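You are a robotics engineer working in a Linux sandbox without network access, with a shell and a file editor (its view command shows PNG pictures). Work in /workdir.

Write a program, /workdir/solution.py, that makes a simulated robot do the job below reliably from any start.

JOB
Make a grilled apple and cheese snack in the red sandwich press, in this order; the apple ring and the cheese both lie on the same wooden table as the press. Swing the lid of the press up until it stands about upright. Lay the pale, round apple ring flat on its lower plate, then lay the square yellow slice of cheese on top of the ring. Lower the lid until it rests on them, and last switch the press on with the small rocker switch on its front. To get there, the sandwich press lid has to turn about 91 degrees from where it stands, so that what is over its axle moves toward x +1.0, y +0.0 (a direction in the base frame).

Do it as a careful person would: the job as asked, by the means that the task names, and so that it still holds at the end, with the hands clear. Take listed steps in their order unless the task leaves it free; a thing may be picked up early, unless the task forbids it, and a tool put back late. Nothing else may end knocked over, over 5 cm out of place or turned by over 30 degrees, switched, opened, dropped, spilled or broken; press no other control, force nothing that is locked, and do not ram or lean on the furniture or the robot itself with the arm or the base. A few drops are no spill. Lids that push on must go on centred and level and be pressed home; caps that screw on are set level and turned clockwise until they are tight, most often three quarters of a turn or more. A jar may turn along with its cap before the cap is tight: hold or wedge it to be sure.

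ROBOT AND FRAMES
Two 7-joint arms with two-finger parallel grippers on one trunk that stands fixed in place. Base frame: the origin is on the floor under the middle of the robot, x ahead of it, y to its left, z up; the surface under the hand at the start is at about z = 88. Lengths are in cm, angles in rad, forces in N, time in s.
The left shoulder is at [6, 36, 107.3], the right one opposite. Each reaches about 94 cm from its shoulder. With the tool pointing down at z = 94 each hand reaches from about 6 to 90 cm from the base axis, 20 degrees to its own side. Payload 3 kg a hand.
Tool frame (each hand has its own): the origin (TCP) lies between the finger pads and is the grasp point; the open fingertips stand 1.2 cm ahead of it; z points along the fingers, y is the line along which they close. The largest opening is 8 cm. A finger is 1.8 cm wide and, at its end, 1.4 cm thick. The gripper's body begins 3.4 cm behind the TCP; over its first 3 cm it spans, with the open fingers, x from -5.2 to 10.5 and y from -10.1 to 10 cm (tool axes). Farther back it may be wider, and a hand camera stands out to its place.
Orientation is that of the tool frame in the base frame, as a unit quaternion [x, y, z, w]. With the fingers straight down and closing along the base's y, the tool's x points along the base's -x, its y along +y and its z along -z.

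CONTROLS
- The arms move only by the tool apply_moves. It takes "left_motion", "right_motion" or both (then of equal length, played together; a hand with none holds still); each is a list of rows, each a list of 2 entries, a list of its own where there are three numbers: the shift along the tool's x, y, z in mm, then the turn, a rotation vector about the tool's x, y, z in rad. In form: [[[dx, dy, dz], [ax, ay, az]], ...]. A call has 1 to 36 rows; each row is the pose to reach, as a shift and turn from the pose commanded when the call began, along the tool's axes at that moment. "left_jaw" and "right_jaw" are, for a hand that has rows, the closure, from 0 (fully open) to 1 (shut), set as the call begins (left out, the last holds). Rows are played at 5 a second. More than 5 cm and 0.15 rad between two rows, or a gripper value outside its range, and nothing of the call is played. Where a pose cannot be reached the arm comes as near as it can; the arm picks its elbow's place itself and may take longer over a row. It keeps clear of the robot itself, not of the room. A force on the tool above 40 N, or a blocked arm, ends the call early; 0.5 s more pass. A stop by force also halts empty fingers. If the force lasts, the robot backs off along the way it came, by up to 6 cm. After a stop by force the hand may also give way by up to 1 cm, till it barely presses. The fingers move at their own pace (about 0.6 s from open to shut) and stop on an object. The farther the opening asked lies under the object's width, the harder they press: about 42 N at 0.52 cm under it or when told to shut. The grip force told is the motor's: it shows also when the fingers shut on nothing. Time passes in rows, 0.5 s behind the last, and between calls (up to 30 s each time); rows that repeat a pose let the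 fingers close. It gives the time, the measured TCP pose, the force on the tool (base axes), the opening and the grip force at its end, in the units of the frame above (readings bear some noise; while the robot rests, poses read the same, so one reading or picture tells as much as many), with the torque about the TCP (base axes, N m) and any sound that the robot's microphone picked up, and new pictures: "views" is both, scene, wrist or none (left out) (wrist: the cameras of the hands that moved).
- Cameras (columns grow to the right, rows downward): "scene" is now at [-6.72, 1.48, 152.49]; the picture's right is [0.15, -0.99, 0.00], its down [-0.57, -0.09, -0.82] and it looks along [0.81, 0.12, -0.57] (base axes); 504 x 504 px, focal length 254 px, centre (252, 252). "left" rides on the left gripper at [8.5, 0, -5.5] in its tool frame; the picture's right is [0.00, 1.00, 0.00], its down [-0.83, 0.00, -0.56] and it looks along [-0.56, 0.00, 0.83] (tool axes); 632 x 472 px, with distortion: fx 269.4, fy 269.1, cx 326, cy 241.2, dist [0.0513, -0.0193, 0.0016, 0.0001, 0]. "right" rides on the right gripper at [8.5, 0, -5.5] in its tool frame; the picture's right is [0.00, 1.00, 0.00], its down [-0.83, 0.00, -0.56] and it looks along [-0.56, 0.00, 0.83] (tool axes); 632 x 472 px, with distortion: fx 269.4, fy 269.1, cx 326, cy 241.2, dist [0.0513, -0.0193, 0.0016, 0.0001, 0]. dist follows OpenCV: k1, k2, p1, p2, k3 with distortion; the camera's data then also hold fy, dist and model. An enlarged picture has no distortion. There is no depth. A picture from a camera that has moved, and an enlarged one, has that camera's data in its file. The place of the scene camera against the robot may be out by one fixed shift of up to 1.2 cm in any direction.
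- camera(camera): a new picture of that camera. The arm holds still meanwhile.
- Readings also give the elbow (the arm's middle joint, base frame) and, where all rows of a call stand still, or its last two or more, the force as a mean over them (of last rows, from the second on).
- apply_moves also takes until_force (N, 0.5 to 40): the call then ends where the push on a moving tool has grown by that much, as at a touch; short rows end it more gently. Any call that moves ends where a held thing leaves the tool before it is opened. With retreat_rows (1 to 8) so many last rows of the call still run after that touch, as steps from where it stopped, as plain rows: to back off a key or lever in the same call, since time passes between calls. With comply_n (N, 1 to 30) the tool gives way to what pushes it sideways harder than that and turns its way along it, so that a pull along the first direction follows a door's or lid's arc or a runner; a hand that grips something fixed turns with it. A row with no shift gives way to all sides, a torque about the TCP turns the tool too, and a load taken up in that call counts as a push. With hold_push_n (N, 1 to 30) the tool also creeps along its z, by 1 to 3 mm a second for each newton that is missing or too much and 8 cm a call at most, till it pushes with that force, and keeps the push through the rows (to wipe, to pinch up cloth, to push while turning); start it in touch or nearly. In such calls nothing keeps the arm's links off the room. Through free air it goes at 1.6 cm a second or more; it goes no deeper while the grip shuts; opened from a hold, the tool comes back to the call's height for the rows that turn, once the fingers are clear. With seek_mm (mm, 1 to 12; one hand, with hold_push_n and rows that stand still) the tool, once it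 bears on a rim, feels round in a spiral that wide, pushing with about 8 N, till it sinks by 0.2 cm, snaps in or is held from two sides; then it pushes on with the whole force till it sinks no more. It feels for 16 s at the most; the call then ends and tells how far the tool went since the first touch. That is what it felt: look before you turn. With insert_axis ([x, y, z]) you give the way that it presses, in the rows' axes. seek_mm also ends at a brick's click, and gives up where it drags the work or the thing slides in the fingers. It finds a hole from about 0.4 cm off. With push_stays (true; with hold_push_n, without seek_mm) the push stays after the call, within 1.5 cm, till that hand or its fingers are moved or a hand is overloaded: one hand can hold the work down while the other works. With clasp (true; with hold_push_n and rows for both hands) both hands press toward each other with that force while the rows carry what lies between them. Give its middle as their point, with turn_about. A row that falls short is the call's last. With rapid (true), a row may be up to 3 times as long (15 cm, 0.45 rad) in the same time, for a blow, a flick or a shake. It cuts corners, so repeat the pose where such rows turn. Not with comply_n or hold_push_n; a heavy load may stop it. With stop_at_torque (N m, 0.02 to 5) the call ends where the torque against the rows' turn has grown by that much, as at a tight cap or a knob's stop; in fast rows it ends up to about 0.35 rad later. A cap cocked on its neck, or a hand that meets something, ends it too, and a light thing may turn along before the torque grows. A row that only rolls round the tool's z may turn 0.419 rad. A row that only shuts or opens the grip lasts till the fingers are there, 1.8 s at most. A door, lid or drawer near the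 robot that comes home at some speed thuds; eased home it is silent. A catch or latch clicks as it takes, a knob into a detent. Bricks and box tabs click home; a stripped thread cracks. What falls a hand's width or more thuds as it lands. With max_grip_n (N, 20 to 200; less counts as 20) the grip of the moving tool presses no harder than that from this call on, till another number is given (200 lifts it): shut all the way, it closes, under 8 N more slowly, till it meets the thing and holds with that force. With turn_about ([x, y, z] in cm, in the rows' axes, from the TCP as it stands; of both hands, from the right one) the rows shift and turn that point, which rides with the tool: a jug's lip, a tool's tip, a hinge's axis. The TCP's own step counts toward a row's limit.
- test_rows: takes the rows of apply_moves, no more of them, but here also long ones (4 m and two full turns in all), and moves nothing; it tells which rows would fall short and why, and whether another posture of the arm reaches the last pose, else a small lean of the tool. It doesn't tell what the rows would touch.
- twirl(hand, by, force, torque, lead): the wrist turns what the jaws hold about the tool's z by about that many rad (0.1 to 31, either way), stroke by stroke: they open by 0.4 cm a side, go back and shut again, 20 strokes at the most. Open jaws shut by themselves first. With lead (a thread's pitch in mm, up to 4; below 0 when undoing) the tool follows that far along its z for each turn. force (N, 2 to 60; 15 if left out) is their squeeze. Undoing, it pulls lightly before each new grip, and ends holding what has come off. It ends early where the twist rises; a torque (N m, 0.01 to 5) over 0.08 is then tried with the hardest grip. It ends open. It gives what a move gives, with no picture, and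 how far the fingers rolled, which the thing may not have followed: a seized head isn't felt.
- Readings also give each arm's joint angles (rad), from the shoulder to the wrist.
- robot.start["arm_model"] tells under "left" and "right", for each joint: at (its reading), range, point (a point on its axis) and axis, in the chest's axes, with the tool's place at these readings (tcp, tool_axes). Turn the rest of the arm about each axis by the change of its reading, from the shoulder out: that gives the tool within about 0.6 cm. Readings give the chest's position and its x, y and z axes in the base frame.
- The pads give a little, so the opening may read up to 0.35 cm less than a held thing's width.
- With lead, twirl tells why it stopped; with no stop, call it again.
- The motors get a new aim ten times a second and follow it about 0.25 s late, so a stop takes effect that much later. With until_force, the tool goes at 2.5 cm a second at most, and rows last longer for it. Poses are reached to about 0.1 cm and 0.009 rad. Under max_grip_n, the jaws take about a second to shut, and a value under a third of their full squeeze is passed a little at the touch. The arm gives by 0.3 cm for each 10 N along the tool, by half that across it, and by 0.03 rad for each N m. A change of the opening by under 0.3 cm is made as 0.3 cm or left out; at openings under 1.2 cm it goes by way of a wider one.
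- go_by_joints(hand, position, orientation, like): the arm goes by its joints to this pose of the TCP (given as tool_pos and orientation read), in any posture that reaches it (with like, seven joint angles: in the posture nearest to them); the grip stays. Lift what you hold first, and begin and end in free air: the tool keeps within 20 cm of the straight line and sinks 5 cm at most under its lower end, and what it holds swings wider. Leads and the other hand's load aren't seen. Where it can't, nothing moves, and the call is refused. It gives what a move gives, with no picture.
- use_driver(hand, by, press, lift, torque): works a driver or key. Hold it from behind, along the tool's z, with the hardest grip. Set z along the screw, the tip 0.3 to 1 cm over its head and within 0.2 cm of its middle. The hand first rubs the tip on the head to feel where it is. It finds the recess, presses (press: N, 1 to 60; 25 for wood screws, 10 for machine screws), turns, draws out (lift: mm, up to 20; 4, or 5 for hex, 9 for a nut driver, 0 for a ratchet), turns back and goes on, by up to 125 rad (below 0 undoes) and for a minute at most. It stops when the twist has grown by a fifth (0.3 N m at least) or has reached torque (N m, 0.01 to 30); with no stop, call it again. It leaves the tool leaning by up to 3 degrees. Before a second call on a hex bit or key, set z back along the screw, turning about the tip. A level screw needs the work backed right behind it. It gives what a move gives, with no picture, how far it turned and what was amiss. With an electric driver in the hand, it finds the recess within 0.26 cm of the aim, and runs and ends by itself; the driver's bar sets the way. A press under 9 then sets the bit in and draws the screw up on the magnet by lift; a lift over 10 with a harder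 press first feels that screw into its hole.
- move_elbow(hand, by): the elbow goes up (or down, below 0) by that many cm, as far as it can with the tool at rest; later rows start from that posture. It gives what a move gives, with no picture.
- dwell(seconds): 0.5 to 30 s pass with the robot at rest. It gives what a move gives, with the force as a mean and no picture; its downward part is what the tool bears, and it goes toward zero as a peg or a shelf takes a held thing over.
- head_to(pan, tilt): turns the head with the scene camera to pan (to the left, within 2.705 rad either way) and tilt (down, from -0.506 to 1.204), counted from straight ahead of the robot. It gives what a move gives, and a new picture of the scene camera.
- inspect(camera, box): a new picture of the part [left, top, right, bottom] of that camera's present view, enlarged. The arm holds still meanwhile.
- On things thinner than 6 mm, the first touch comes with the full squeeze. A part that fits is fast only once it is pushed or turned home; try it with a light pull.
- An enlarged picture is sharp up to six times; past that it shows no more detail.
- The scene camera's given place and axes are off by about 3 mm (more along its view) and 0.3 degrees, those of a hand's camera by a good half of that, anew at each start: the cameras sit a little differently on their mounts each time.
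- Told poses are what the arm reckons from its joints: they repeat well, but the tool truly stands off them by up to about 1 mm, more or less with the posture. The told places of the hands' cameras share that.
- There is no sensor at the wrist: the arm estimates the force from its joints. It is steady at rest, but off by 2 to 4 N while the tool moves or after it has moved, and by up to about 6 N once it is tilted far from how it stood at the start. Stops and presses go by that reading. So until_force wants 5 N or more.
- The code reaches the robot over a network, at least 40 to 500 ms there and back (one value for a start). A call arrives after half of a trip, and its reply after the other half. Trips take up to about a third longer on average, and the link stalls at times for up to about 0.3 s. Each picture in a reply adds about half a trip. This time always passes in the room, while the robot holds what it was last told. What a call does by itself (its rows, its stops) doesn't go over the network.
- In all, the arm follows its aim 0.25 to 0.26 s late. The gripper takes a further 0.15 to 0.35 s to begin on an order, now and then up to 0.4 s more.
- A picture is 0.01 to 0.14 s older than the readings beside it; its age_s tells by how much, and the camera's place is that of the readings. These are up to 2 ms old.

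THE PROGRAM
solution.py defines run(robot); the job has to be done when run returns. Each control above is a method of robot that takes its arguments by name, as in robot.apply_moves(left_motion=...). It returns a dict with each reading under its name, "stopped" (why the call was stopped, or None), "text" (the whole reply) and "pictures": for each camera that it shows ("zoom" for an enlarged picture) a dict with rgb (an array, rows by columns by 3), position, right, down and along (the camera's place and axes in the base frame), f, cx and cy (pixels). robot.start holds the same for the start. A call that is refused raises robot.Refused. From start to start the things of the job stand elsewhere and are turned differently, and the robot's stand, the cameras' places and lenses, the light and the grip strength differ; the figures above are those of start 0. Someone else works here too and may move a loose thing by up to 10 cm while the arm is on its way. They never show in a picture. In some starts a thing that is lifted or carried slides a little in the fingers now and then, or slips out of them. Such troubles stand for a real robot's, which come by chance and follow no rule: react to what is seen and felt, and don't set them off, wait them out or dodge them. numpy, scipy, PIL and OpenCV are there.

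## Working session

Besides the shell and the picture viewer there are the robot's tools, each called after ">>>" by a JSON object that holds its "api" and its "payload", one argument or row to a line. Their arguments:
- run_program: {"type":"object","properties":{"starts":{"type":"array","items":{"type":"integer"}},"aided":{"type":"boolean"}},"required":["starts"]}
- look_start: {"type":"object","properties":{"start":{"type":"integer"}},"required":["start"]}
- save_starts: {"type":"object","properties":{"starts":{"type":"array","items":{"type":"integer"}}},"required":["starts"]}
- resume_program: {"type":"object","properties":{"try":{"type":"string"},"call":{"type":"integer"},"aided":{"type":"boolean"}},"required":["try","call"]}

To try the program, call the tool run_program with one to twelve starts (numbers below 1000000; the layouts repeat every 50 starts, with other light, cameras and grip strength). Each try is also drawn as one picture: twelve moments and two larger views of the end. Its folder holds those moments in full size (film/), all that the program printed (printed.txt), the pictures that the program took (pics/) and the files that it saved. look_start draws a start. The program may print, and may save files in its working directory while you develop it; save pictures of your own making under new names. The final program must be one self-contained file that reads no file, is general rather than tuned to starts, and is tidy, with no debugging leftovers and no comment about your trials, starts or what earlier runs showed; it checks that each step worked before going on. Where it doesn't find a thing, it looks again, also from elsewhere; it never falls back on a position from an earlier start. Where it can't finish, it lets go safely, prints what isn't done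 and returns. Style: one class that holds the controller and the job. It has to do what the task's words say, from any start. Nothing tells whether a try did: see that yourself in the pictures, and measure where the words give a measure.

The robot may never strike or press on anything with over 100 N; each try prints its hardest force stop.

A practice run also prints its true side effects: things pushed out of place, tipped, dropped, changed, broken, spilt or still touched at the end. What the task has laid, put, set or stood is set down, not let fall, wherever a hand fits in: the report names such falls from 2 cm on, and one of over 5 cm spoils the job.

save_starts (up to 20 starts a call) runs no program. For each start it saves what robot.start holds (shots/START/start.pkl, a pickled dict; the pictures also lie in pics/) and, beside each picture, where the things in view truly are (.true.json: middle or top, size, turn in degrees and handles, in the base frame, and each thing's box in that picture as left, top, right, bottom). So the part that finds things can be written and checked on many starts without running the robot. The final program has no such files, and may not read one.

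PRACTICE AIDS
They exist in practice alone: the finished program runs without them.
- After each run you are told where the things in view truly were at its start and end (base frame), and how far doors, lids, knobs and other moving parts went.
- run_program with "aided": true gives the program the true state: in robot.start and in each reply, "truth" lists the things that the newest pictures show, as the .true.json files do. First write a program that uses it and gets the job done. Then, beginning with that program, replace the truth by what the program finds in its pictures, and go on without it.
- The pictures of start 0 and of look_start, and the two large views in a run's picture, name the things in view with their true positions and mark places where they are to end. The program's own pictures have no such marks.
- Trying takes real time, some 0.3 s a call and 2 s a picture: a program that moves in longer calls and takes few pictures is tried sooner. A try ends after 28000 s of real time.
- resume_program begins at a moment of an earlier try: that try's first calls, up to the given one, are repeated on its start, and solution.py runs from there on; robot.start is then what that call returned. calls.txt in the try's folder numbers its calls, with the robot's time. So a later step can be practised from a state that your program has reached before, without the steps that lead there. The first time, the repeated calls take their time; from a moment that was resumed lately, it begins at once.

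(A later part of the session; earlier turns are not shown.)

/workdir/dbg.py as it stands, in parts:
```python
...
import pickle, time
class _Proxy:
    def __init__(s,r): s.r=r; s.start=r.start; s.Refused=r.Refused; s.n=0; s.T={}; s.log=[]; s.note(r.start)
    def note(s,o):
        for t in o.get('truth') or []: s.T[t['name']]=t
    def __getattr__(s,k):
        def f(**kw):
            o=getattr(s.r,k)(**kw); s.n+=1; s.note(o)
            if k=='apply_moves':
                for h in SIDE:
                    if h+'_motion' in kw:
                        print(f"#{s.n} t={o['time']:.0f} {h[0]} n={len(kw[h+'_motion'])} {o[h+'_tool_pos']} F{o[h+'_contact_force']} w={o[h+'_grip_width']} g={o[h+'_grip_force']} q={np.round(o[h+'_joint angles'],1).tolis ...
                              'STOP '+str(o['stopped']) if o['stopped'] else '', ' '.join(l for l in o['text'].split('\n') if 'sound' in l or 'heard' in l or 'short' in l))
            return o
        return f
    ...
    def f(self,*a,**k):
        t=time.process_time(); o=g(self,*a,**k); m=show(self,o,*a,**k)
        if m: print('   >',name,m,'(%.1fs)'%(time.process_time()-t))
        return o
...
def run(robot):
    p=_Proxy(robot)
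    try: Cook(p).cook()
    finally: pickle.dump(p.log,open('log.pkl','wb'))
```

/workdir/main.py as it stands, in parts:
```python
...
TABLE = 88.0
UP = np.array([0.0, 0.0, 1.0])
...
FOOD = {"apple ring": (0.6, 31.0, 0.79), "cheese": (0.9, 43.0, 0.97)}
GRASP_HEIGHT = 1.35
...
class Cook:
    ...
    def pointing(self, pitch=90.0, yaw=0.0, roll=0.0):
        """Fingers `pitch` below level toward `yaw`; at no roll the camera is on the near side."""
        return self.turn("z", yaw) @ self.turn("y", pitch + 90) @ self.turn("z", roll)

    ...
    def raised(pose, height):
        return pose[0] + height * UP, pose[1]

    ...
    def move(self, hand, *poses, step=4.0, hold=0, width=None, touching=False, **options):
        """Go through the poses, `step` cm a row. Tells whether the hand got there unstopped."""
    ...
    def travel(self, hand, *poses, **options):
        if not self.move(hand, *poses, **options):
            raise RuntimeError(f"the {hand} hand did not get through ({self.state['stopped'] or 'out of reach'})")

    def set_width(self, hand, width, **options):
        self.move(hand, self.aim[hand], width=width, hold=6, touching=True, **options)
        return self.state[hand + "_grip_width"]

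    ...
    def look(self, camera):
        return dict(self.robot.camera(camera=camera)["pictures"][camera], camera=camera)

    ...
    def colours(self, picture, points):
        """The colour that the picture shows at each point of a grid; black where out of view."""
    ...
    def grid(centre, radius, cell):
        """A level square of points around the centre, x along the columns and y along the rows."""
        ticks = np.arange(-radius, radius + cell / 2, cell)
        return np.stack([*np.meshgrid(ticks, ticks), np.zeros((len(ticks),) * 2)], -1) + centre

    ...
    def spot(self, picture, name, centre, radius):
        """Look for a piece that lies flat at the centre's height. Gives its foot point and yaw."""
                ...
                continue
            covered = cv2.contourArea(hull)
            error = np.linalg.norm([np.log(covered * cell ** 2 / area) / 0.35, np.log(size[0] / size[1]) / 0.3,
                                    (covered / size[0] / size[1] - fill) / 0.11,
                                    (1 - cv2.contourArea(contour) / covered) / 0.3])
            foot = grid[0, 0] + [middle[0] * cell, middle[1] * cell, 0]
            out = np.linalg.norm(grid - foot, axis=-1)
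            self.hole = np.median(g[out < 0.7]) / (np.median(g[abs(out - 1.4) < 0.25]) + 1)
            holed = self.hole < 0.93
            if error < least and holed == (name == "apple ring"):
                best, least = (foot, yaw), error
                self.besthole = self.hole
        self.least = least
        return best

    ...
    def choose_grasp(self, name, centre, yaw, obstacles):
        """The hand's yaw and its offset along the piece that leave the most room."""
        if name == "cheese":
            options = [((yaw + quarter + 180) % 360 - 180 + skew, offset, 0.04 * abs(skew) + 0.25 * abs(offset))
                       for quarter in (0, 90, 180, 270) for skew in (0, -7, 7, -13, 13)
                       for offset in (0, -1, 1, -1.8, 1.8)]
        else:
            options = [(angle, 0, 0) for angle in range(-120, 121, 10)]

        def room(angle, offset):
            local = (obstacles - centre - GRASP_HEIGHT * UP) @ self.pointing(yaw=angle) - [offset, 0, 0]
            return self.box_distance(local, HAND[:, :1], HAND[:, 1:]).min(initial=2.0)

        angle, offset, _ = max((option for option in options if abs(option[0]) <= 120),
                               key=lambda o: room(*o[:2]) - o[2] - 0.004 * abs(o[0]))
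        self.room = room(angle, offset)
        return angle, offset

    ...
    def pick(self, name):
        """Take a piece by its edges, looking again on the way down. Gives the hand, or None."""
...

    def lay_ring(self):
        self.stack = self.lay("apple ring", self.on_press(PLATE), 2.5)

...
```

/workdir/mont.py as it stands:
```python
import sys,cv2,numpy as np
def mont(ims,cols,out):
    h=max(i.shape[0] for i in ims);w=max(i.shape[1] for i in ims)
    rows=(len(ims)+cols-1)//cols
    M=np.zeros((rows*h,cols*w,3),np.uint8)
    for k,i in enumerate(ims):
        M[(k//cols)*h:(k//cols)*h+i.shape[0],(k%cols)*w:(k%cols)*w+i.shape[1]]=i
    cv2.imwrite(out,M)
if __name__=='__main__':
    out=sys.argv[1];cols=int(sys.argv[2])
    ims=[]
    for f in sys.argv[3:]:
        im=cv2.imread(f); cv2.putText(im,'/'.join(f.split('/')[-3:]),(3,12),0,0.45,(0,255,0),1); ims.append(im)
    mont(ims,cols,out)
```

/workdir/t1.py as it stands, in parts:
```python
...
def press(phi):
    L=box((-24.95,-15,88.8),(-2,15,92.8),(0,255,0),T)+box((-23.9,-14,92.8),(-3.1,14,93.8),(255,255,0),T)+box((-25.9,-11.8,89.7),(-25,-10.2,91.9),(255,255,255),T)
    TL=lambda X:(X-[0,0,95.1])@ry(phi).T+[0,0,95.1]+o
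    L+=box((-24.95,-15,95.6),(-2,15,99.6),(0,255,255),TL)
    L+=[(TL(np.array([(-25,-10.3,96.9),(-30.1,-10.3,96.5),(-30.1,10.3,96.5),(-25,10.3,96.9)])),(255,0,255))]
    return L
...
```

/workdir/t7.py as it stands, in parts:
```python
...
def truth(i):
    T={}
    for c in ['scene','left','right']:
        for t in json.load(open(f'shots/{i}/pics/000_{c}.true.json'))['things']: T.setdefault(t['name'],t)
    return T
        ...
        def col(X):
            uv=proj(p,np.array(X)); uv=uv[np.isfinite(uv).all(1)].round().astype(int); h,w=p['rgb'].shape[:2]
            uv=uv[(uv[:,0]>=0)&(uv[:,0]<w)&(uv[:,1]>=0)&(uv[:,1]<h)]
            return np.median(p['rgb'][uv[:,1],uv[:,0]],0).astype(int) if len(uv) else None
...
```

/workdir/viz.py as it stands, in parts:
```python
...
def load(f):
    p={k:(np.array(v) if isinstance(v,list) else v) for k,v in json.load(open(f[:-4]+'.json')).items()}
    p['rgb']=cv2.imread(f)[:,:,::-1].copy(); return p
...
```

>>> {"api": "run_program", "payload": {
  "starts": [0],
  "aided": true
}}

```text
start 0: the program ran to its end; ended at 165 s after 78 calls; force stops 0; side effects: none; picture: runs/009_start0/film.png
truly, at the start (base frame, cm): sandwich press lid middle [70.3, 5.0, 97.3], turned to -0.0 degrees (shut 0.0, open 100.0); apple ring middle [52.8, 7.5, 88.3], turned 161.0 degrees; raclette cheese middle [43.3, -3.6, 88.4], turned 12.0 degrees; sandwich press switch middle [58.9, -6.0, 90.8], turned to -7.0 degrees (shut -7.0, open 7.0)
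truly, at the end (base frame, cm): sandwich press lid middle [70.4, 5.0, 98.0], turned to 3.0 degrees (shut 0.0, open 100.0); sandwich press switch middle [58.9, -6.0, 90.7], turned to 7.0 degrees (shut -7.0, open 7.0); white egg middle [37.0, -18.0, 94.2], turned -91.0 degrees; baking bowl middle [45.0, -37.0, 91.0], turned 144.0 degrees; white egg middle [44.0, -18.0, 94.2], turned -91.0 degrees; chilled dough ball middle [40.1, 46.9, 89.6], turned -91.0 degrees; nut mill crank middle [66.6, -37.0, 102.5], turned to 0.0 degrees (shut 0.0, open 360.0); chilled dough ball middle [45.6, 46.9, 89.6], turned -91.0 degrees; wafer plate middle [42.0, 23.0, 89.2], turned -90.0 degrees; chilled dough ball middle [40.1, 52.7, 89.6], turned -91.0 degrees; egg cup middle [37.0, -18.0, 90.2], turned -90.0 degrees
truly, parts that move: sandwich press lid turns from 0 (shut) to 100 (open) degrees: -0 at the start, -0 to 100 on the way, 3 at the end; sandwich press switch turns from -7 (shut) to 7 (open) degrees: -7 at the start, -7 to 7 on the way, 7 at the end; nut mill crank turns from 0 (shut) to 360 (open) degrees: 0 at the start, 0 to 0 on the way, 0 at the end; wafer iron dial turns from 0 (shut) to 60 (open) degrees: 0 at the start, 0 to 0 on the way, 0 at the end; top tin drawer slides from 0 (shut) to 410 (open) mm: 0 at the start, 0 to 0 on the way, 0 at the end; wafer iron lid turns from 0 (shut) to 100 (open) degrees: -0 at the start, -0 to -0 on the way, -0 at the end; middle tin drawer slides from 0 (shut) to 410 (open) mm: 0 at the start, 0 to 0 on the way, 0 at the end
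, 0.1, 1.6, -1.0]  
   > fit_press True ['l', 'r'] [84.26, 4.94, -0.23, 99.93] err [-0.14, -0.06, -0.23, -0.07] q [0.33, 0.15, 1723.0] (0.8s)
#57 t=105 l n=20 [81.59, 10.5, 129.83] F[0.3, -0.5, 1.8] w=4.08 g=0.1 q=[-0.0, 0.4, 0.5, 1.4, -1.0, 0.6, -0.6]  
   > fit_press True ['l'] [84.3, 5.1, 0.13, 100.29] err [-0.1, 0.1, 0.13, 0.29] q [0.4, 0.36, 939.0] (0.3s)
#59 t=107 l n=2 [87.66, 10.58, 126.3] F[0.3, -2.0, 4.4] w=4.08 g=0.1 q=[0.0, 0.6, 0.4, 1.1, -1.0, 0.6, -0.7]  
#60 t=109 l n=9 [91.14, 10.65, 124.31] F[0.7, -0.3, 3.8] w=4.08 g=0.1 q=[0.1, 0.8, 0.4, 0.9, -1.0, 0.6, -0.8]  
#61 t=112 l n=7 [91.17, 10.65, 124.34] F[1.0, -0.4, 4.0] w=2.17 g=20.5 q=[0.1, 0.8, 0.4, 0.9, -1.0, 0.6, -0.8]  
#62 t=115 l n=7 [91.17, 10.66, 124.34] F[1.0, -0.3, 4.0] w=2.68 g=0.1 q=[0.1, 0.8, 0.4, 0.9, -1.0, 0.6, -0.8]  
#63 t=123 l n=36 [54.86, 10.48, 101.02] F[-4.9, 1.6, -2.0] w=2.75 g=2.8 q=[-0.3, -0.1, 0.8, 2.4, -0.9, 0.3, -0.3]  
#64 t=127 l n=18 [54.42, 10.52, 96.84] F[0.2, -1.0, 2.2] w=3.64 g=0.0 q=[-0.3, 0.1, 0.7, 2.4, -1.2, 0.3, -0.0]  
#65 t=129 l n=7 [54.41, 10.51, 96.84] F[0.1, -0.9, 2.3] w=4.46 g=0.2 q=[-0.3, 0.1, 0.7, 2.4, -1.2, 0.3, -0.0]  
#66 t=131 l n=6 [48.1, 10.48, 105.8] F[0.6, 2.1, 3.2] w=4.46 g=0.0 q=[0.0, -0.4, 0.6, 2.6, -0.4, 0.3, -0.6]  
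#67 t=135 l n=17 [34.01, 35.97, 130.03] F[1.3, 0.5, -0.2] w=8.0 g=0.2 q=[0.1, -1.0, -0.2, 2.3, 0.2, 1.6, -1.1]  
   > fit_press True ['l', 'r'] [84.15, 5.07, 0.38, 2.62] err [-0.25, 0.07, 0.38, -0.38] q [0.28, 0.15, 1596.0] (0.8s)
#71 t=143 l n=31 [47.91, -9.36, 96.87] F[-0.4, -2.6, 2.7] w=8.0 g=0.1 q=[0.0, 0.4, 0.9, 2.2, -1.9, 0.9, -0.6]  
   > fit_press True ['l'] [84.48, 5.03, -0.29, 2.81] err [0.08, 0.03, -0.29, -0.19] q [0.29, 0.2, 947.0] (0.2s)
#73 t=149 l n=12 [56.49, -10.17, 91.53] F[0.3, -0.4, 2.1] w=8.0 g=0.0 q=[0.1, 0.6, 0.8, 2.0, -2.1, 0.9, -0.6]  
#74 t=151 l n=11 [57.53, -10.42, 91.46] F[-11.1, 1.1, 0.3] w=8.0 g=0.0 q=[0.1, 0.7, 0.8, 2.0, -2.1, 0.9, -0.6]  heard: click
#75 t=154 l n=9 [48.09, -8.92, 96.82] F[-2.7, 0.2, 2.9] w=8.0 g=0.1 q=[0.0, 0.3, 0.9, 2.2, -1.9, 0.9, -0.6]  
#76 t=160 l n=30 [44.48, -3.16, 102.01] F[-0.1, 0.3, 1.5] w=8.0 g=0.1 q=[-0.1, 0.1, 0.9, 2.1, -0.1, 1.0, 0.9]  
   > fit_press True ['l'] [84.15, 4.89, -0.33, 2.99] err [-0.25, -0.11, -0.33, -0.01] q [0.39, 0.22, 933.0] (0.2s)
   > lamp_lit True [210.2, 5.81] true 7.0 (0.3s)
The snack is in the press and the press is on.
#78 t=165 l n=16 [34.03, 35.96, 129.94] F[-1.2, 0.6, 2.8] w=8.0 g=0.0 q=[0.1, -0.9, -0.2, 2.3, 0.2, 1.6, -1.1]
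```

```bash
cd /workdir; head -100 runs/009_start0/printed.txt | cut -c1-220
```

```text
   > fit_press False ['l', 'r'] None err None q [0.11, 0.09, 1629.0] (0.6s)
   > fit_press True ['l', 'r'] [84.22, 5.03, -0.03, 0.47] err [-0.18, 0.03, -0.03, 0.47] q [0.32, 0.22, 1627.0] (0.6s)
#4 t=4 l n=11 [34.04, 35.98, 129.97] F[1.2, 0.3, 3.4] w=8.0 g=0.0 q=[0.4, -1.0, -0.4, 2.3, 0.0, 1.5, -0.9]  
#5 t=8 r n=12 [33.97, -36.11, 129.96] F[-0.7, 0.3, -0.3] w=8.0 g=0.0 q=[0.6, -1.1, -0.4, 2.3, -0.1, 1.5, -0.8]  
   > fit_press True ['l', 'r'] [84.16, 5.1, 0.25, -0.21] err [-0.24, 0.1, 0.25, -0.21] q [0.31, 0.18, 1711.0] (0.8s)
#9 t=13 l n=19 [47.87, 10.41, 105.23] F[-0.5, -0.1, 3.4] w=4.2 g=0.0 q=[0.3, -0.3, 0.3, 2.6, -0.7, 0.4, -0.4]  
   > fit_press True ['l'] [84.29, 5.22, 0.39, -0.12] err [-0.11, 0.22, 0.39, -0.12] q [0.25, 0.18, 822.0] (0.2s)
#11 t=15 l n=2 [51.94, 10.46, 99.73] F[-2.5, -0.9, 2.9] w=4.2 g=0.1 q=[0.1, -0.1, 0.4, 2.5, -1.0, 0.3, -0.2]  
#12 t=17 l n=8 [54.31, 10.52, 96.39] F[1.3, 0.7, 2.7] w=4.2 g=0.0 q=[0.1, 0.1, 0.3, 2.4, -1.2, 0.3, -0.0]  
#13 t=21 l n=7 [54.35, 10.53, 96.43] F[2.0, 1.3, 5.9] w=2.19 g=16.9 q=[0.1, 0.1, 0.3, 2.4, -1.2, 0.3, 0.0]  
#14 t=23 l n=7 [54.32, 10.53, 96.39] F[1.4, 0.7, 1.4] w=2.68 g=0.0 q=[0.1, 0.1, 0.3, 2.4, -1.2, 0.3, 0.0]  
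#15 t=31 l n=36 [91.09, 10.69, 124.38] F[-1.9, -1.1, 1.1] w=2.68 g=0.1 q=[0.2, 0.8, 0.2, 0.9, -0.7, 0.5, -0.8]  
#16 t=33 l n=7 [91.08, 10.69, 124.38] F[-1.9, -0.9, 1.1] w=4.39 g=0.1 q=[0.2, 0.8, 0.2, 0.9, -0.7, 0.5, -0.8]  
#17 t=35 l n=6 [81.6, 10.66, 129.72] F[-0.1, -0.7, 2.3] w=4.39 g=0.1 q=[0.2, 0.4, 0.1, 1.4, -0.8, 0.5, -0.7]  
#18 t=39 l n=17 [33.96, 35.96, 129.91] F[0.8, 0.0, 1.3] w=8.0 g=0.0 q=[0.5, -1.0, -0.4, 2.3, -0.0, 1.5, -0.8]  
   > fit_press True ['l', 'r'] [84.26, 4.93, -0.22, 99.75] err [-0.14, -0.07, -0.22, -0.25] q [0.34, 0.15, 1651.0] (0.7s)
   > fit_press True ['l', 'r'] [84.22, 4.95, -0.13, 99.93] err [-0.18, -0.05, -0.13, -0.07] q [0.33, 0.16, 1670.0] (0.8s)
   > spot apple ring left r42 [52.71, 7.32, 88.0] e=0.47 h=0.63 err [-0.09, -0.18, -0.0] dyaw 19 (0.0s)
   > spot cheese left r42 [43.19, -3.76, 88.0] e=0.31 h=0.99 err [-0.11, -0.16, 0.05] dyaw 0 (0.1s)
   > choose_grasp [0.0, 0.0] room 2.00 n=1306 (0.0s)
#25 t=46 l n=17 [52.72, 7.32, 100.34] F[-0.8, 0.5, 2.3] w=8.0 g=0.0 q=[0.4, 0.1, 0.2, 2.2, -0.0, 0.9, 0.6]  
   > spot apple ring left r8 [52.75, 7.52, 88.0] e=0.37 h=0.62 err [-0.05, 0.02, -0.0] dyaw 19 (0.0s)
   > choose_grasp [0.0, 0.0] room 2.00 n=1306 (0.0s)
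#27 t=47 l n=1 [52.78, 7.47, 100.34] F[-0.2, -0.5, 1.6] w=8.0 g=0.0 q=[0.4, 0.1, 0.2, 2.2, -0.0, 0.9, 0.6]  
#28 t=52 l n=11 [52.74, 7.52, 92.36] F[-0.1, -0.6, 1.2] w=8.0 g=0.2 q=[0.4, 0.2, 0.2, 2.2, -0.1, 0.7, 0.6]  
   > spot apple ring left r8 [52.75, 7.56, 88.0] e=0.34 h=0.35 err [-0.05, 0.06, -0.0] dyaw 19 (0.0s)
#30 t=54 l n=6 [52.79, 7.52, 89.38] F[1.0, 0.6, 0.1] w=8.0 g=0.0 q=[0.4, 0.3, 0.2, 2.2, -0.1, 0.6, 0.6]  
#31 t=56 l n=7 [52.79, 7.53, 89.38] F[0.8, 0.4, 0.2] w=5.98 g=4.7 q=[0.4, 0.3, 0.2, 2.2, -0.1, 0.6, 0.6] STOP stopped in row 4 (left hand): the held thing left the tool; the commanded pose is now the measured one 
#32 t=60 l n=16 [70.7, 5.0, 97.14] F[1.5, 0.1, 1.4] w=5.98 g=5.0 q=[0.3, 0.6, 0.1, 1.4, -0.1, 1.1, 0.5]  
   > spot apple ring left r7 NONE true [70.7, 4.9, 96.1] (0.0s)
#34 t=62 l n=7 [70.8, 5.04, 97.14] F[1.3, 0.0, 2.0] w=7.98 g=0.0 q=[0.3, 0.6, 0.1, 1.4, -0.1, 1.1, 0.5]  
#35 t=64 l n=7 [70.77, 4.97, 106.14] F[1.1, -1.4, 0.1] w=7.98 g=0.1 q=[0.3, 0.6, 0.1, 1.3, -0.1, 1.3, 0.5]  
   > spot apple ring left r8 [70.55, 5.0, 93.8] e=0.54 h=0.57 err [-0.25, 0.0, -0.0] dyaw 24 (0.0s)
#37 t=69 l n=17 [33.96, 35.99, 129.96] F[0.8, -0.8, 1.0] w=7.98 g=0.1 q=[0.5, -1.0, -0.4, 2.3, 0.0, 1.6, -0.9]  
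   > fit_press True ['l', 'r'] [84.23, 4.96, -0.24, 100.12] err [-0.17, -0.04, -0.24, 0.12] q [0.33, 0.16, 1661.0] (0.7s)
   > spot cheese left r42 [43.21, -3.74, 88.0] e=0.30 h=1.00 err [-0.09, -0.14, 0.05] dyaw 0 (0.1s)
   > spot apple ring left r12 [70.73, 4.74, 93.8] e=0.47 h=0.72 err [-0.07, -0.26, 0.0] dyaw -26 (0.0s)
   > choose_grasp [12.09, 0.0] room 1.75 n=102 (0.0s)
#41 t=74 l n=19 [43.24, -3.74, 100.38] F[-0.7, -0.6, 1.1] w=7.98 g=0.0 q=[0.3, 0.1, 0.5, 2.2, -0.0, 0.9, 1.1]  
   > spot cheese left r8 [43.34, -3.56, 88.0] e=0.20 h=1.00 err [0.04, 0.04, 0.05] dyaw -0 (0.0s)
   > choose_grasp [11.84, 0.0] room 1.92 n=102 (0.0s)
#43 t=76 l n=1 [43.36, -3.57, 100.42] F[-0.1, -0.9, 0.7] w=7.98 g=0.1 q=[0.3, 0.1, 0.5, 2.2, -0.0, 0.9, 1.1]  
#44 t=80 l n=11 [43.33, -3.59, 92.37] F[0.6, 1.5, 1.5] w=7.98 g=0.0 q=[0.3, 0.2, 0.5, 2.2, -0.2, 0.7, 1.1]  
   > spot cheese left r8 [43.3, -3.56, 88.0] e=0.30 h=0.98 err [-0.0, 0.04, 0.05] dyaw -0 (0.0s)
#46 t=82 l n=6 [43.35, -3.63, 89.39] F[-0.2, -0.6, 1.6] w=7.98 g=0.1 q=[0.3, 0.3, 0.5, 2.2, -0.2, 0.7, 1.2]  
#47 t=86 l n=7 [43.34, -3.59, 89.4] F[0.1, -0.5, 2.0] w=6.46 g=19.0 q=[0.3, 0.3, 0.5, 2.2, -0.2, 0.7, 1.2]  
#48 t=91 l n=22 [70.51, 5.06, 97.67] F[-0.4, 0.2, 0.5] w=6.46 g=19.4 q=[0.2, 0.6, 0.4, 1.4, -0.2, 1.1, 0.6]  
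   > spot cheese left r7 NONE true [70.5, 5.0, 96.7] (0.0s)
#50 t=93 l n=7 [70.5, 5.05, 97.79] F[0.0, 0.4, 0.0] w=7.96 g=0.1 q=[0.2, 0.6, 0.4, 1.4, -0.2, 1.1, 0.6]  
#51 t=95 l n=7 [70.54, 5.03, 106.7] F[2.2, 0.3, -0.1] w=7.96 g=0.0 q=[0.2, 0.6, 0.4, 1.3, -0.2, 1.3, 0.5]  
   > spot cheese left r8 [70.43, 5.04, 94.4] e=0.29 h=1.00 err [-0.07, 0.04, -0.05] dyaw 1 (0.0s)
#53 t=99 l n=17 [34.02, 35.95, 129.97] F[0.7, 0.4, 1.7] w=7.96 g=0.0 q=[0.2, -1.0, -0.3, 2.3, 0.1, 1.6, -1.0]  
   > fit_press True ['l', 'r'] [84.26, 4.94, -0.23, 99.93] err [-0.14, -0.06, -0.23, -0.07] q [0.33, 0.15, 1723.0] (0.8s)
#57 t=105 l n=20 [81.59, 10.5, 129.83] F[0.3, -0.5, 1.8] w=4.08 g=0.1 q=[-0.0, 0.4, 0.5, 1.4, -1.0, 0.6, -0.6]  
   > fit_press True ['l'] [84.3, 5.1, 0.13, 100.29] err [-0.1, 0.1, 0.13, 0.29] q [0.4, 0.36, 939.0] (0.3s)
#59 t=107 l n=2 [87.66, 10.58, 126.3] F[0.3, -2.0, 4.4] w=4.08 g=0.1 q=[0.0, 0.6, 0.4, 1.1, -1.0, 0.6, -0.7]  
#60 t=109 l n=9 [91.14, 10.65, 124.31] F[0.7, -0.3, 3.8] w=4.08 g=0.1 q=[0.1, 0.8, 0.4, 0.9, -1.0, 0.6, -0.8]  
#61 t=112 l n=7 [91.17, 10.65, 124.34] F[1.0, -0.4, 4.0] w=2.17 g=20.5 q=[0.1, 0.8, 0.4, 0.9, -1.0, 0.6, -0.8]  
#62 t=115 l n=7 [91.17, 10.66, 124.34] F[1.0, -0.3, 4.0] w=2.68 g=0.1 q=[0.1, 0.8, 0.4, 0.9, -1.0, 0.6, -0.8]  
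#63 t=123 l n=36 [54.86, 10.48, 101.02] F[-4.9, 1.6, -2.0] w=2.75 g=2.8 q=[-0.3, -0.1, 0.8, 2.4, -0.9, 0.3, -0.3]  
#64 t=127 l n=18 [54.42, 10.52, 96.84] F[0.2, -1.0, 2.2] w=3.64 g=0.0 q=[-0.3, 0.1, 0.7, 2.4, -1.2, 0.3, -0.0]  
#65 t=129 l n=7 [54.41, 10.51, 96.84] F[0.1, -0.9, 2.3] w=4.46 g=0.2 q=[-0.3, 0.1, 0.7, 2.4, -1.2, 0.3, -0.0]  
#66 t=131 l n=6 [48.1, 10.48, 105.8] F[0.6, 2.1, 3.2] w=4.46 g=0.0 q=[0.0, -0.4, 0.6, 2.6, -0.4, 0.3, -0.6]  
#67 t=135 l n=17 [34.01, 35.97, 130.03] F[1.3, 0.5, -0.2] w=8.0 g=0.2 q=[0.1, -1.0, -0.2, 2.3, 0.2, 1.6, -1.1]  
   > fit_press True ['l', 'r'] [84.15, 5.07, 0.38, 2.62] err [-0.25, 0.07, 0.38, -0.38] q [0.28, 0.15, 1596.0] (0.8s)
#71 t=143 l n=31 [47.91, -9.36, 96.87] F[-0.4, -2.6, 2.7] w=8.0 g=0.1 q=[0.0, 0.4, 0.9, 2.2, -1.9, 0.9, -0.6]  
   > fit_press True ['l'] [84.48, 5.03, -0.29, 2.81] err [0.08, 0.03, -0.29, -0.19] q [0.29, 0.2, 947.0] (0.2s)
#73 t=149 l n=12 [56.49, -10.17, 91.53] F[0.3, -0.4, 2.1] w=8.0 g=0.0 q=[0.1, 0.6, 0.8, 2.0, -2.1, 0.9, -0.6]  
#74 t=151 l n=11 [57.53, -10.42, 91.46] F[-11.1, 1.1, 0.3] w=8.0 g=0.0 q=[0.1, 0.7, 0.8, 2.0, -2.1, 0.9, -0.6]  heard: click
#75 t=154 l n=9 [48.09, -8.92, 96.82] F[-2.7, 0.2, 2.9] w=8.0 g=0.1 q=[0.0, 0.3, 0.9, 2.2, -1.9, 0.9, -0.6]  
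#76 t=160 l n=30 [44.48, -3.16, 102.01] F[-0.1, 0.3, 1.5] w=8.0 g=0.1 q=[-0.1, 0.1, 0.9, 2.1, -0.1, 1.0, 0.9]  
   > fit_press True ['l'] [84.15, 4.89, -0.33, 2.99] err [-0.25, -0.11, -0.33, -0.01] q [0.39, 0.22, 933.0] (0.2s)
   > lamp_lit True [210.2, 5.81] true 7.0 (0.3s)
The snack is in the press and the press is on.
#78 t=165 l n=16 [34.03, 35.96, 129.94] F[-1.2, 0.6, 2.8] w=8.0 g=0.0 q=[0.1, -0.9, -0.2, 2.3, 0.2, 1.6, -1.1]  
```

View /workdir/runs/009_start0/film.png

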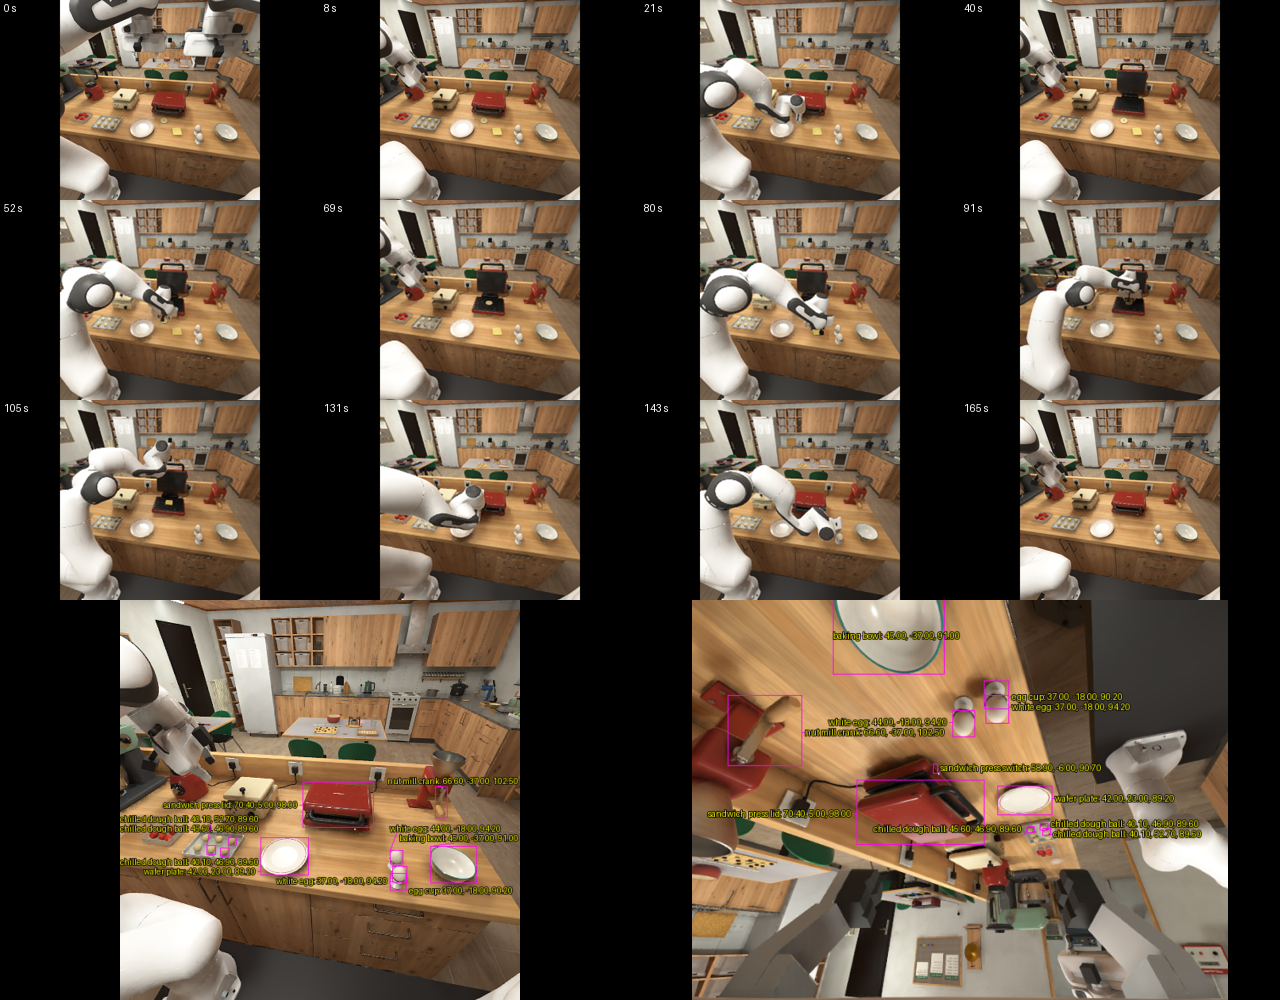

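```bash
cd /workdir; ls runs/009_start0/pics | grep png | tr '\n' ' '; cat runs/009_start0/calls.txt | sed -n 28,36p; python3 - <<'EOF'
from t7 import truth
print(sorted({(tuple(truth(i)['apple ring']['size'])) for i in range(35)}), sorted({(tuple(truth(i)['raclette cheese']['size'])) for i in range(35)}))
EOF
cat > ev.py <<'EOF'
import pickle,glob,sys,numpy as np,cv2
from viz import load
from main import *
def cook():
    class F: start=pickle.load(open('shots/0/start.pkl','rb'))
    return Cook(F)
def entries(d):
    """log entries with their pictures (the k-th picture call is the k-th saved picture after the start's three)"""
    calls=[l.split() for l in open(d+'/calls.txt')]
    files=sorted(f for f in glob.glob(d+'/pics/*.png') if not f.split('/')[-1].startswith('000_'))
    idx=[int(c[0]) for c in calls if c[-1] in('camera','inspect','head_to')]
    pic=dict(zip(idx,files))
    def get(n):
        p=load(pic[n]); p['camera']=pic[n][:-4].split('_')[-1]; p['file']=pic[n]; return p
    return pickle.load(open(d+'/log.pkl','rb')),get
def yellow(c,p,centre,radius,h,hue):
    g=c.grid(centre,radius,.08); col=c.colours(p,g+h*UP); r,gg,b=np.moveaxis(col,-1,0)
    y=(gg-b-hue*(r-b))/(r+40)
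    return np.hstack([col[:,:,::-1].astype(np.uint8),cv2.applyColorMap(np.clip(128+y*1000,0,255).astype(np.uint8),cv2.COLORMAP_JET)])
EOF
python3 - <<'EOF'
from ev import *
from mont import mont
c=cook(); log,get=entries('runs/009_start0'); ims=[]
for e in log:
    if e[0]=='spot' and e[4]<10:
        p=get(e[1]); print(p['file'],e[2],e[6]); ims.append(cv2.resize(yellow(c,p,e[3],8,FOOD[e[2]][0],e[6][p['camera']][0]),None,fx=1.2,fy=1.2))
mont(ims,4,'v/a.png')
EOF
```

```text
000_left.png 000_right.png 000_scene.png 001_left.png 002_right.png 003_scene.png 007_left.png 008_right.png 009_scene.png 012_left.png 024_left.png 025_right.png 026_scene.png 027_left.png 028_right.png 029_scene.png 032_left.png 036_left.png 041_left.png 044_left.png 047_left.png 048_right.png 049_scene.png 052_left.png 056_left.png 062_left.png 065_left.png 068_left.png 069_right.png 070_scene.png 073_left.png 086_left.png 087_right.png 088_scene.png 091_left.png 098_left.png 28 51.7 s apply_moves
29 51.8 s camera
30 54.0 s apply_moves
31 56.0 s apply_moves
32 59.8 s apply_moves
33 59.9 s camera
34 62.4 s apply_moves
35 64.4 s apply_moves
36 64.5 s camera
[(6.6, 6.6, 0.6)] [(6.6, 6.6, 0.9)]
runs/009_start0/pics/032_left.png apple ring {'left': (np.float32(0.55640405), np.float32(0.5298542)), 'right': (np.float32(0.51804405), np.float32(0.52212536)), 'scene': (np.float32(0.53835267), np.float32(0.5120471))}
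runs/009_start0/pics/036_left.png apple ring {'left': (np.float32(0.55640405), np.float32(0.5298542)), 'right': (np.float32(0.51804405), np.float32(0.52212536)), 'scene': (np.float32(0.53835267), np.float32(0.5120471))}
runs/009_start0/pics/041_left.png apple ring {'left': (np.float32(0.55640405), np.float32(0.5298542)), 'right': (np.float32(0.51804405), np.float32(0.52212536)), 'scene': (np.float32(0.53835267), np.float32(0.5120471))}
runs/009_start0/pics/044_left.png apple ring {'left': (np.float32(0.55640405), np.float32(0.5298542)), 'right': (np.float32(0.51804405), np.float32(0.52212536)), 'scene': (np.float32(0.53835267), np.float32(0.5120471))}
runs/009_start0/pics/052_left.png cheese {'left': (np.float32(0.5546938), np.float32(0.5300681)), 'right': (np.float32(0.5116435), np.float32(0.5248172)), 'scene': (np.float32(0.5364689), np.float32(0.5113833))}
runs/009_start0/pics/056_left.png cheese {'left': (np.float32(0.5546938), np.float32(0.5300681)), 'right': (np.float32(0.5116435), np.float32(0.5248172)), 'scene': (np.float32(0.5364689), np.float32(0.5113833))}
runs/009_start0/pics/062_left.png cheese {'left': (np.float32(0.5546938), np.float32(0.5300681)), 'right': (np.float32(0.5116435), np.float32(0.5248172)), 'scene': (np.float32(0.5364689), np.float32(0.5113833))}
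runs/009_start0/pics/065_left.png cheese {'left': (np.float32(0.5546938), np.float32(0.5300681)), 'right': (np.float32(0.5116435), np.float32(0.5248172)), 'scene': (np.float32(0.5364689), np.float32(0.5113833))}
```

View /workdir/v/a.png

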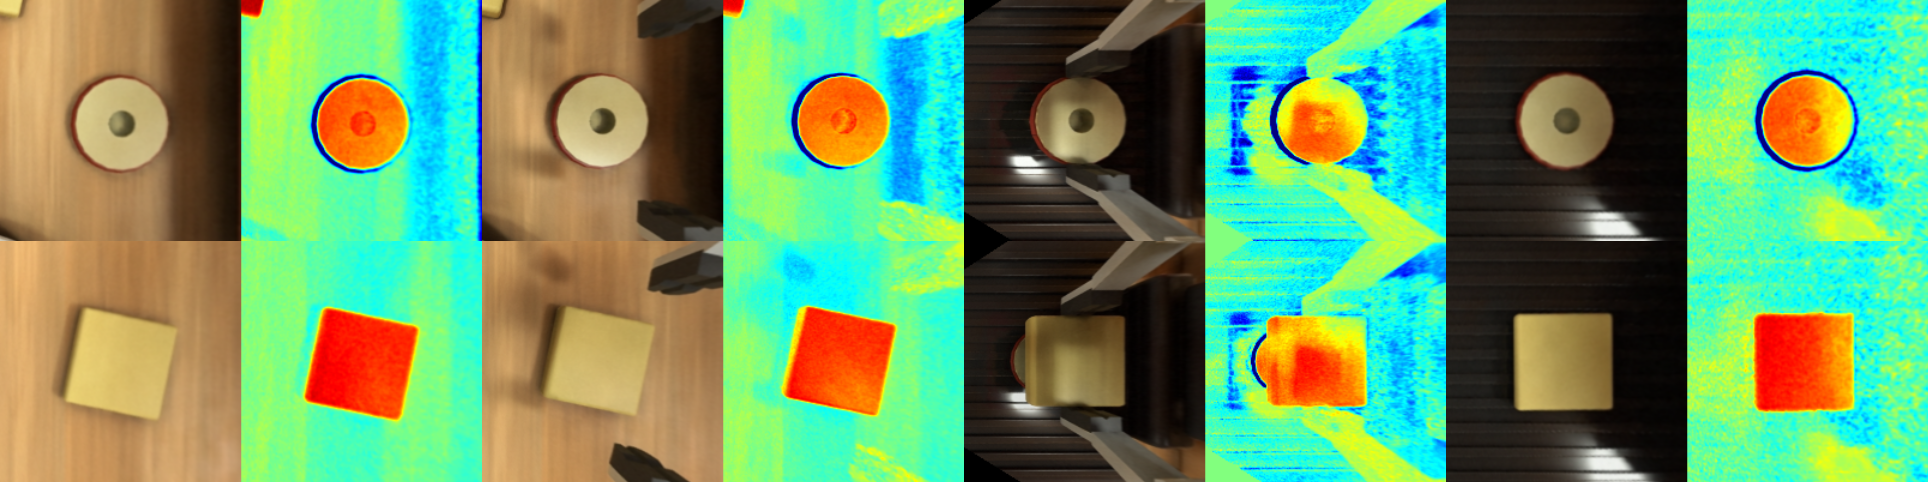

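```bash
cd /workdir; python3 - <<'EOF'
s=open('main.py').read()
a=s.index('        if name == "cheese":\n            self.set_width(hand, 0.0'); b=s.index('    def lay_ring(self):')
s=s[:a]+'''        self.set_width(hand, 0.0 if name == "cheese" else 6.0, max_grip_n=20)
        if not self.holding(hand):
            self.set_width(hand, 8.0)
            return None
        return hand, offset

    def holding(self, hand):
        return self.state[hand + "_grip_force"] > 2.5 and self.state[hand + "_grip_width"] > 5

    def put(self, hand, offset, goal):
        """Carry the held piece over the goal and set it down there."""
        facing = self.pointing(yaw=self.press[2])
        place = goal + offset * facing[:, 0] + (GRASP_HEIGHT + 0.08) * UP, facing
        over = self.raised(place, 2.0)
        for _ in range(3):
            p, r = self.aim[hand]
            arrived = self.move(hand, (np.array([*p[:2], over[0][2]]), r), over, step=2, hold=2)
            if arrived or not self.holding(hand):
                break
        if self.holding(hand):
            p, r = self.aim[hand]
            below = place if arrived else (np.array([*p[:2], TABLE + GRASP_HEIGHT]), r)
            self.move(hand, below, step=0.4, hold=2, until_force=6)
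        self.set_width(hand, 8.0)
        self.travel(hand, self.raised(self.aim[hand], 9), step=2, hold=2)

    def lay(self, name, goal, tolerance):
        for _ in range(6):
            grip = self.pick(name)
            if grip is None:
                continue
            self.put(*grip, goal)
            seen = self.spot(self.look(grip[0]), name, goal, 8)
            if seen and np.linalg.norm(seen[0] - goal) < tolerance:
                return seen[0]
        raise RuntimeError(f"the {name} could not be laid in its place")

'''+s[b:]
s=s.replace("holed = self.hole < 0.93","holed = self.hole < 0.955")
open('main.py','w').write(s)
s=open('dbg.py').read()
s=s.replace("class _Proxy:","_out=[]\ndef _p(*a): _out.append(' '.join(map(str,a)))\nclass _Proxy:").replace("print(","_p(")
s=s.replace("finally: pickle.dump(p.log,open('log.pkl','wb'))","finally: pickle.dump(p.log,open('log.pkl','wb')); open('log.txt','w').write('\\n'.join(_out)+'\\n')")
open('dbg.py','w').write(s)
EOF
cat main.py dbg.py > solution.py
cat > sm.sh <<'EOF'
#!/bin/bash
# short digest of tries
for d in "$@"; do echo "== $d $(cat $d/printed.txt | tr '\n' ' ')"; grep -E "STOP|NONE|False|heard|choose_grasp|lamp" $d/log.txt | grep -v "None err None" | sed -E 's/q=\[[^]]*\]//; s/; the commanded pose is now the measured one//; s/\([0-9.]+s\)//' | cut -c1-190; done
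EOF
chmod +x sm.sh
```

```text
(no output)
```

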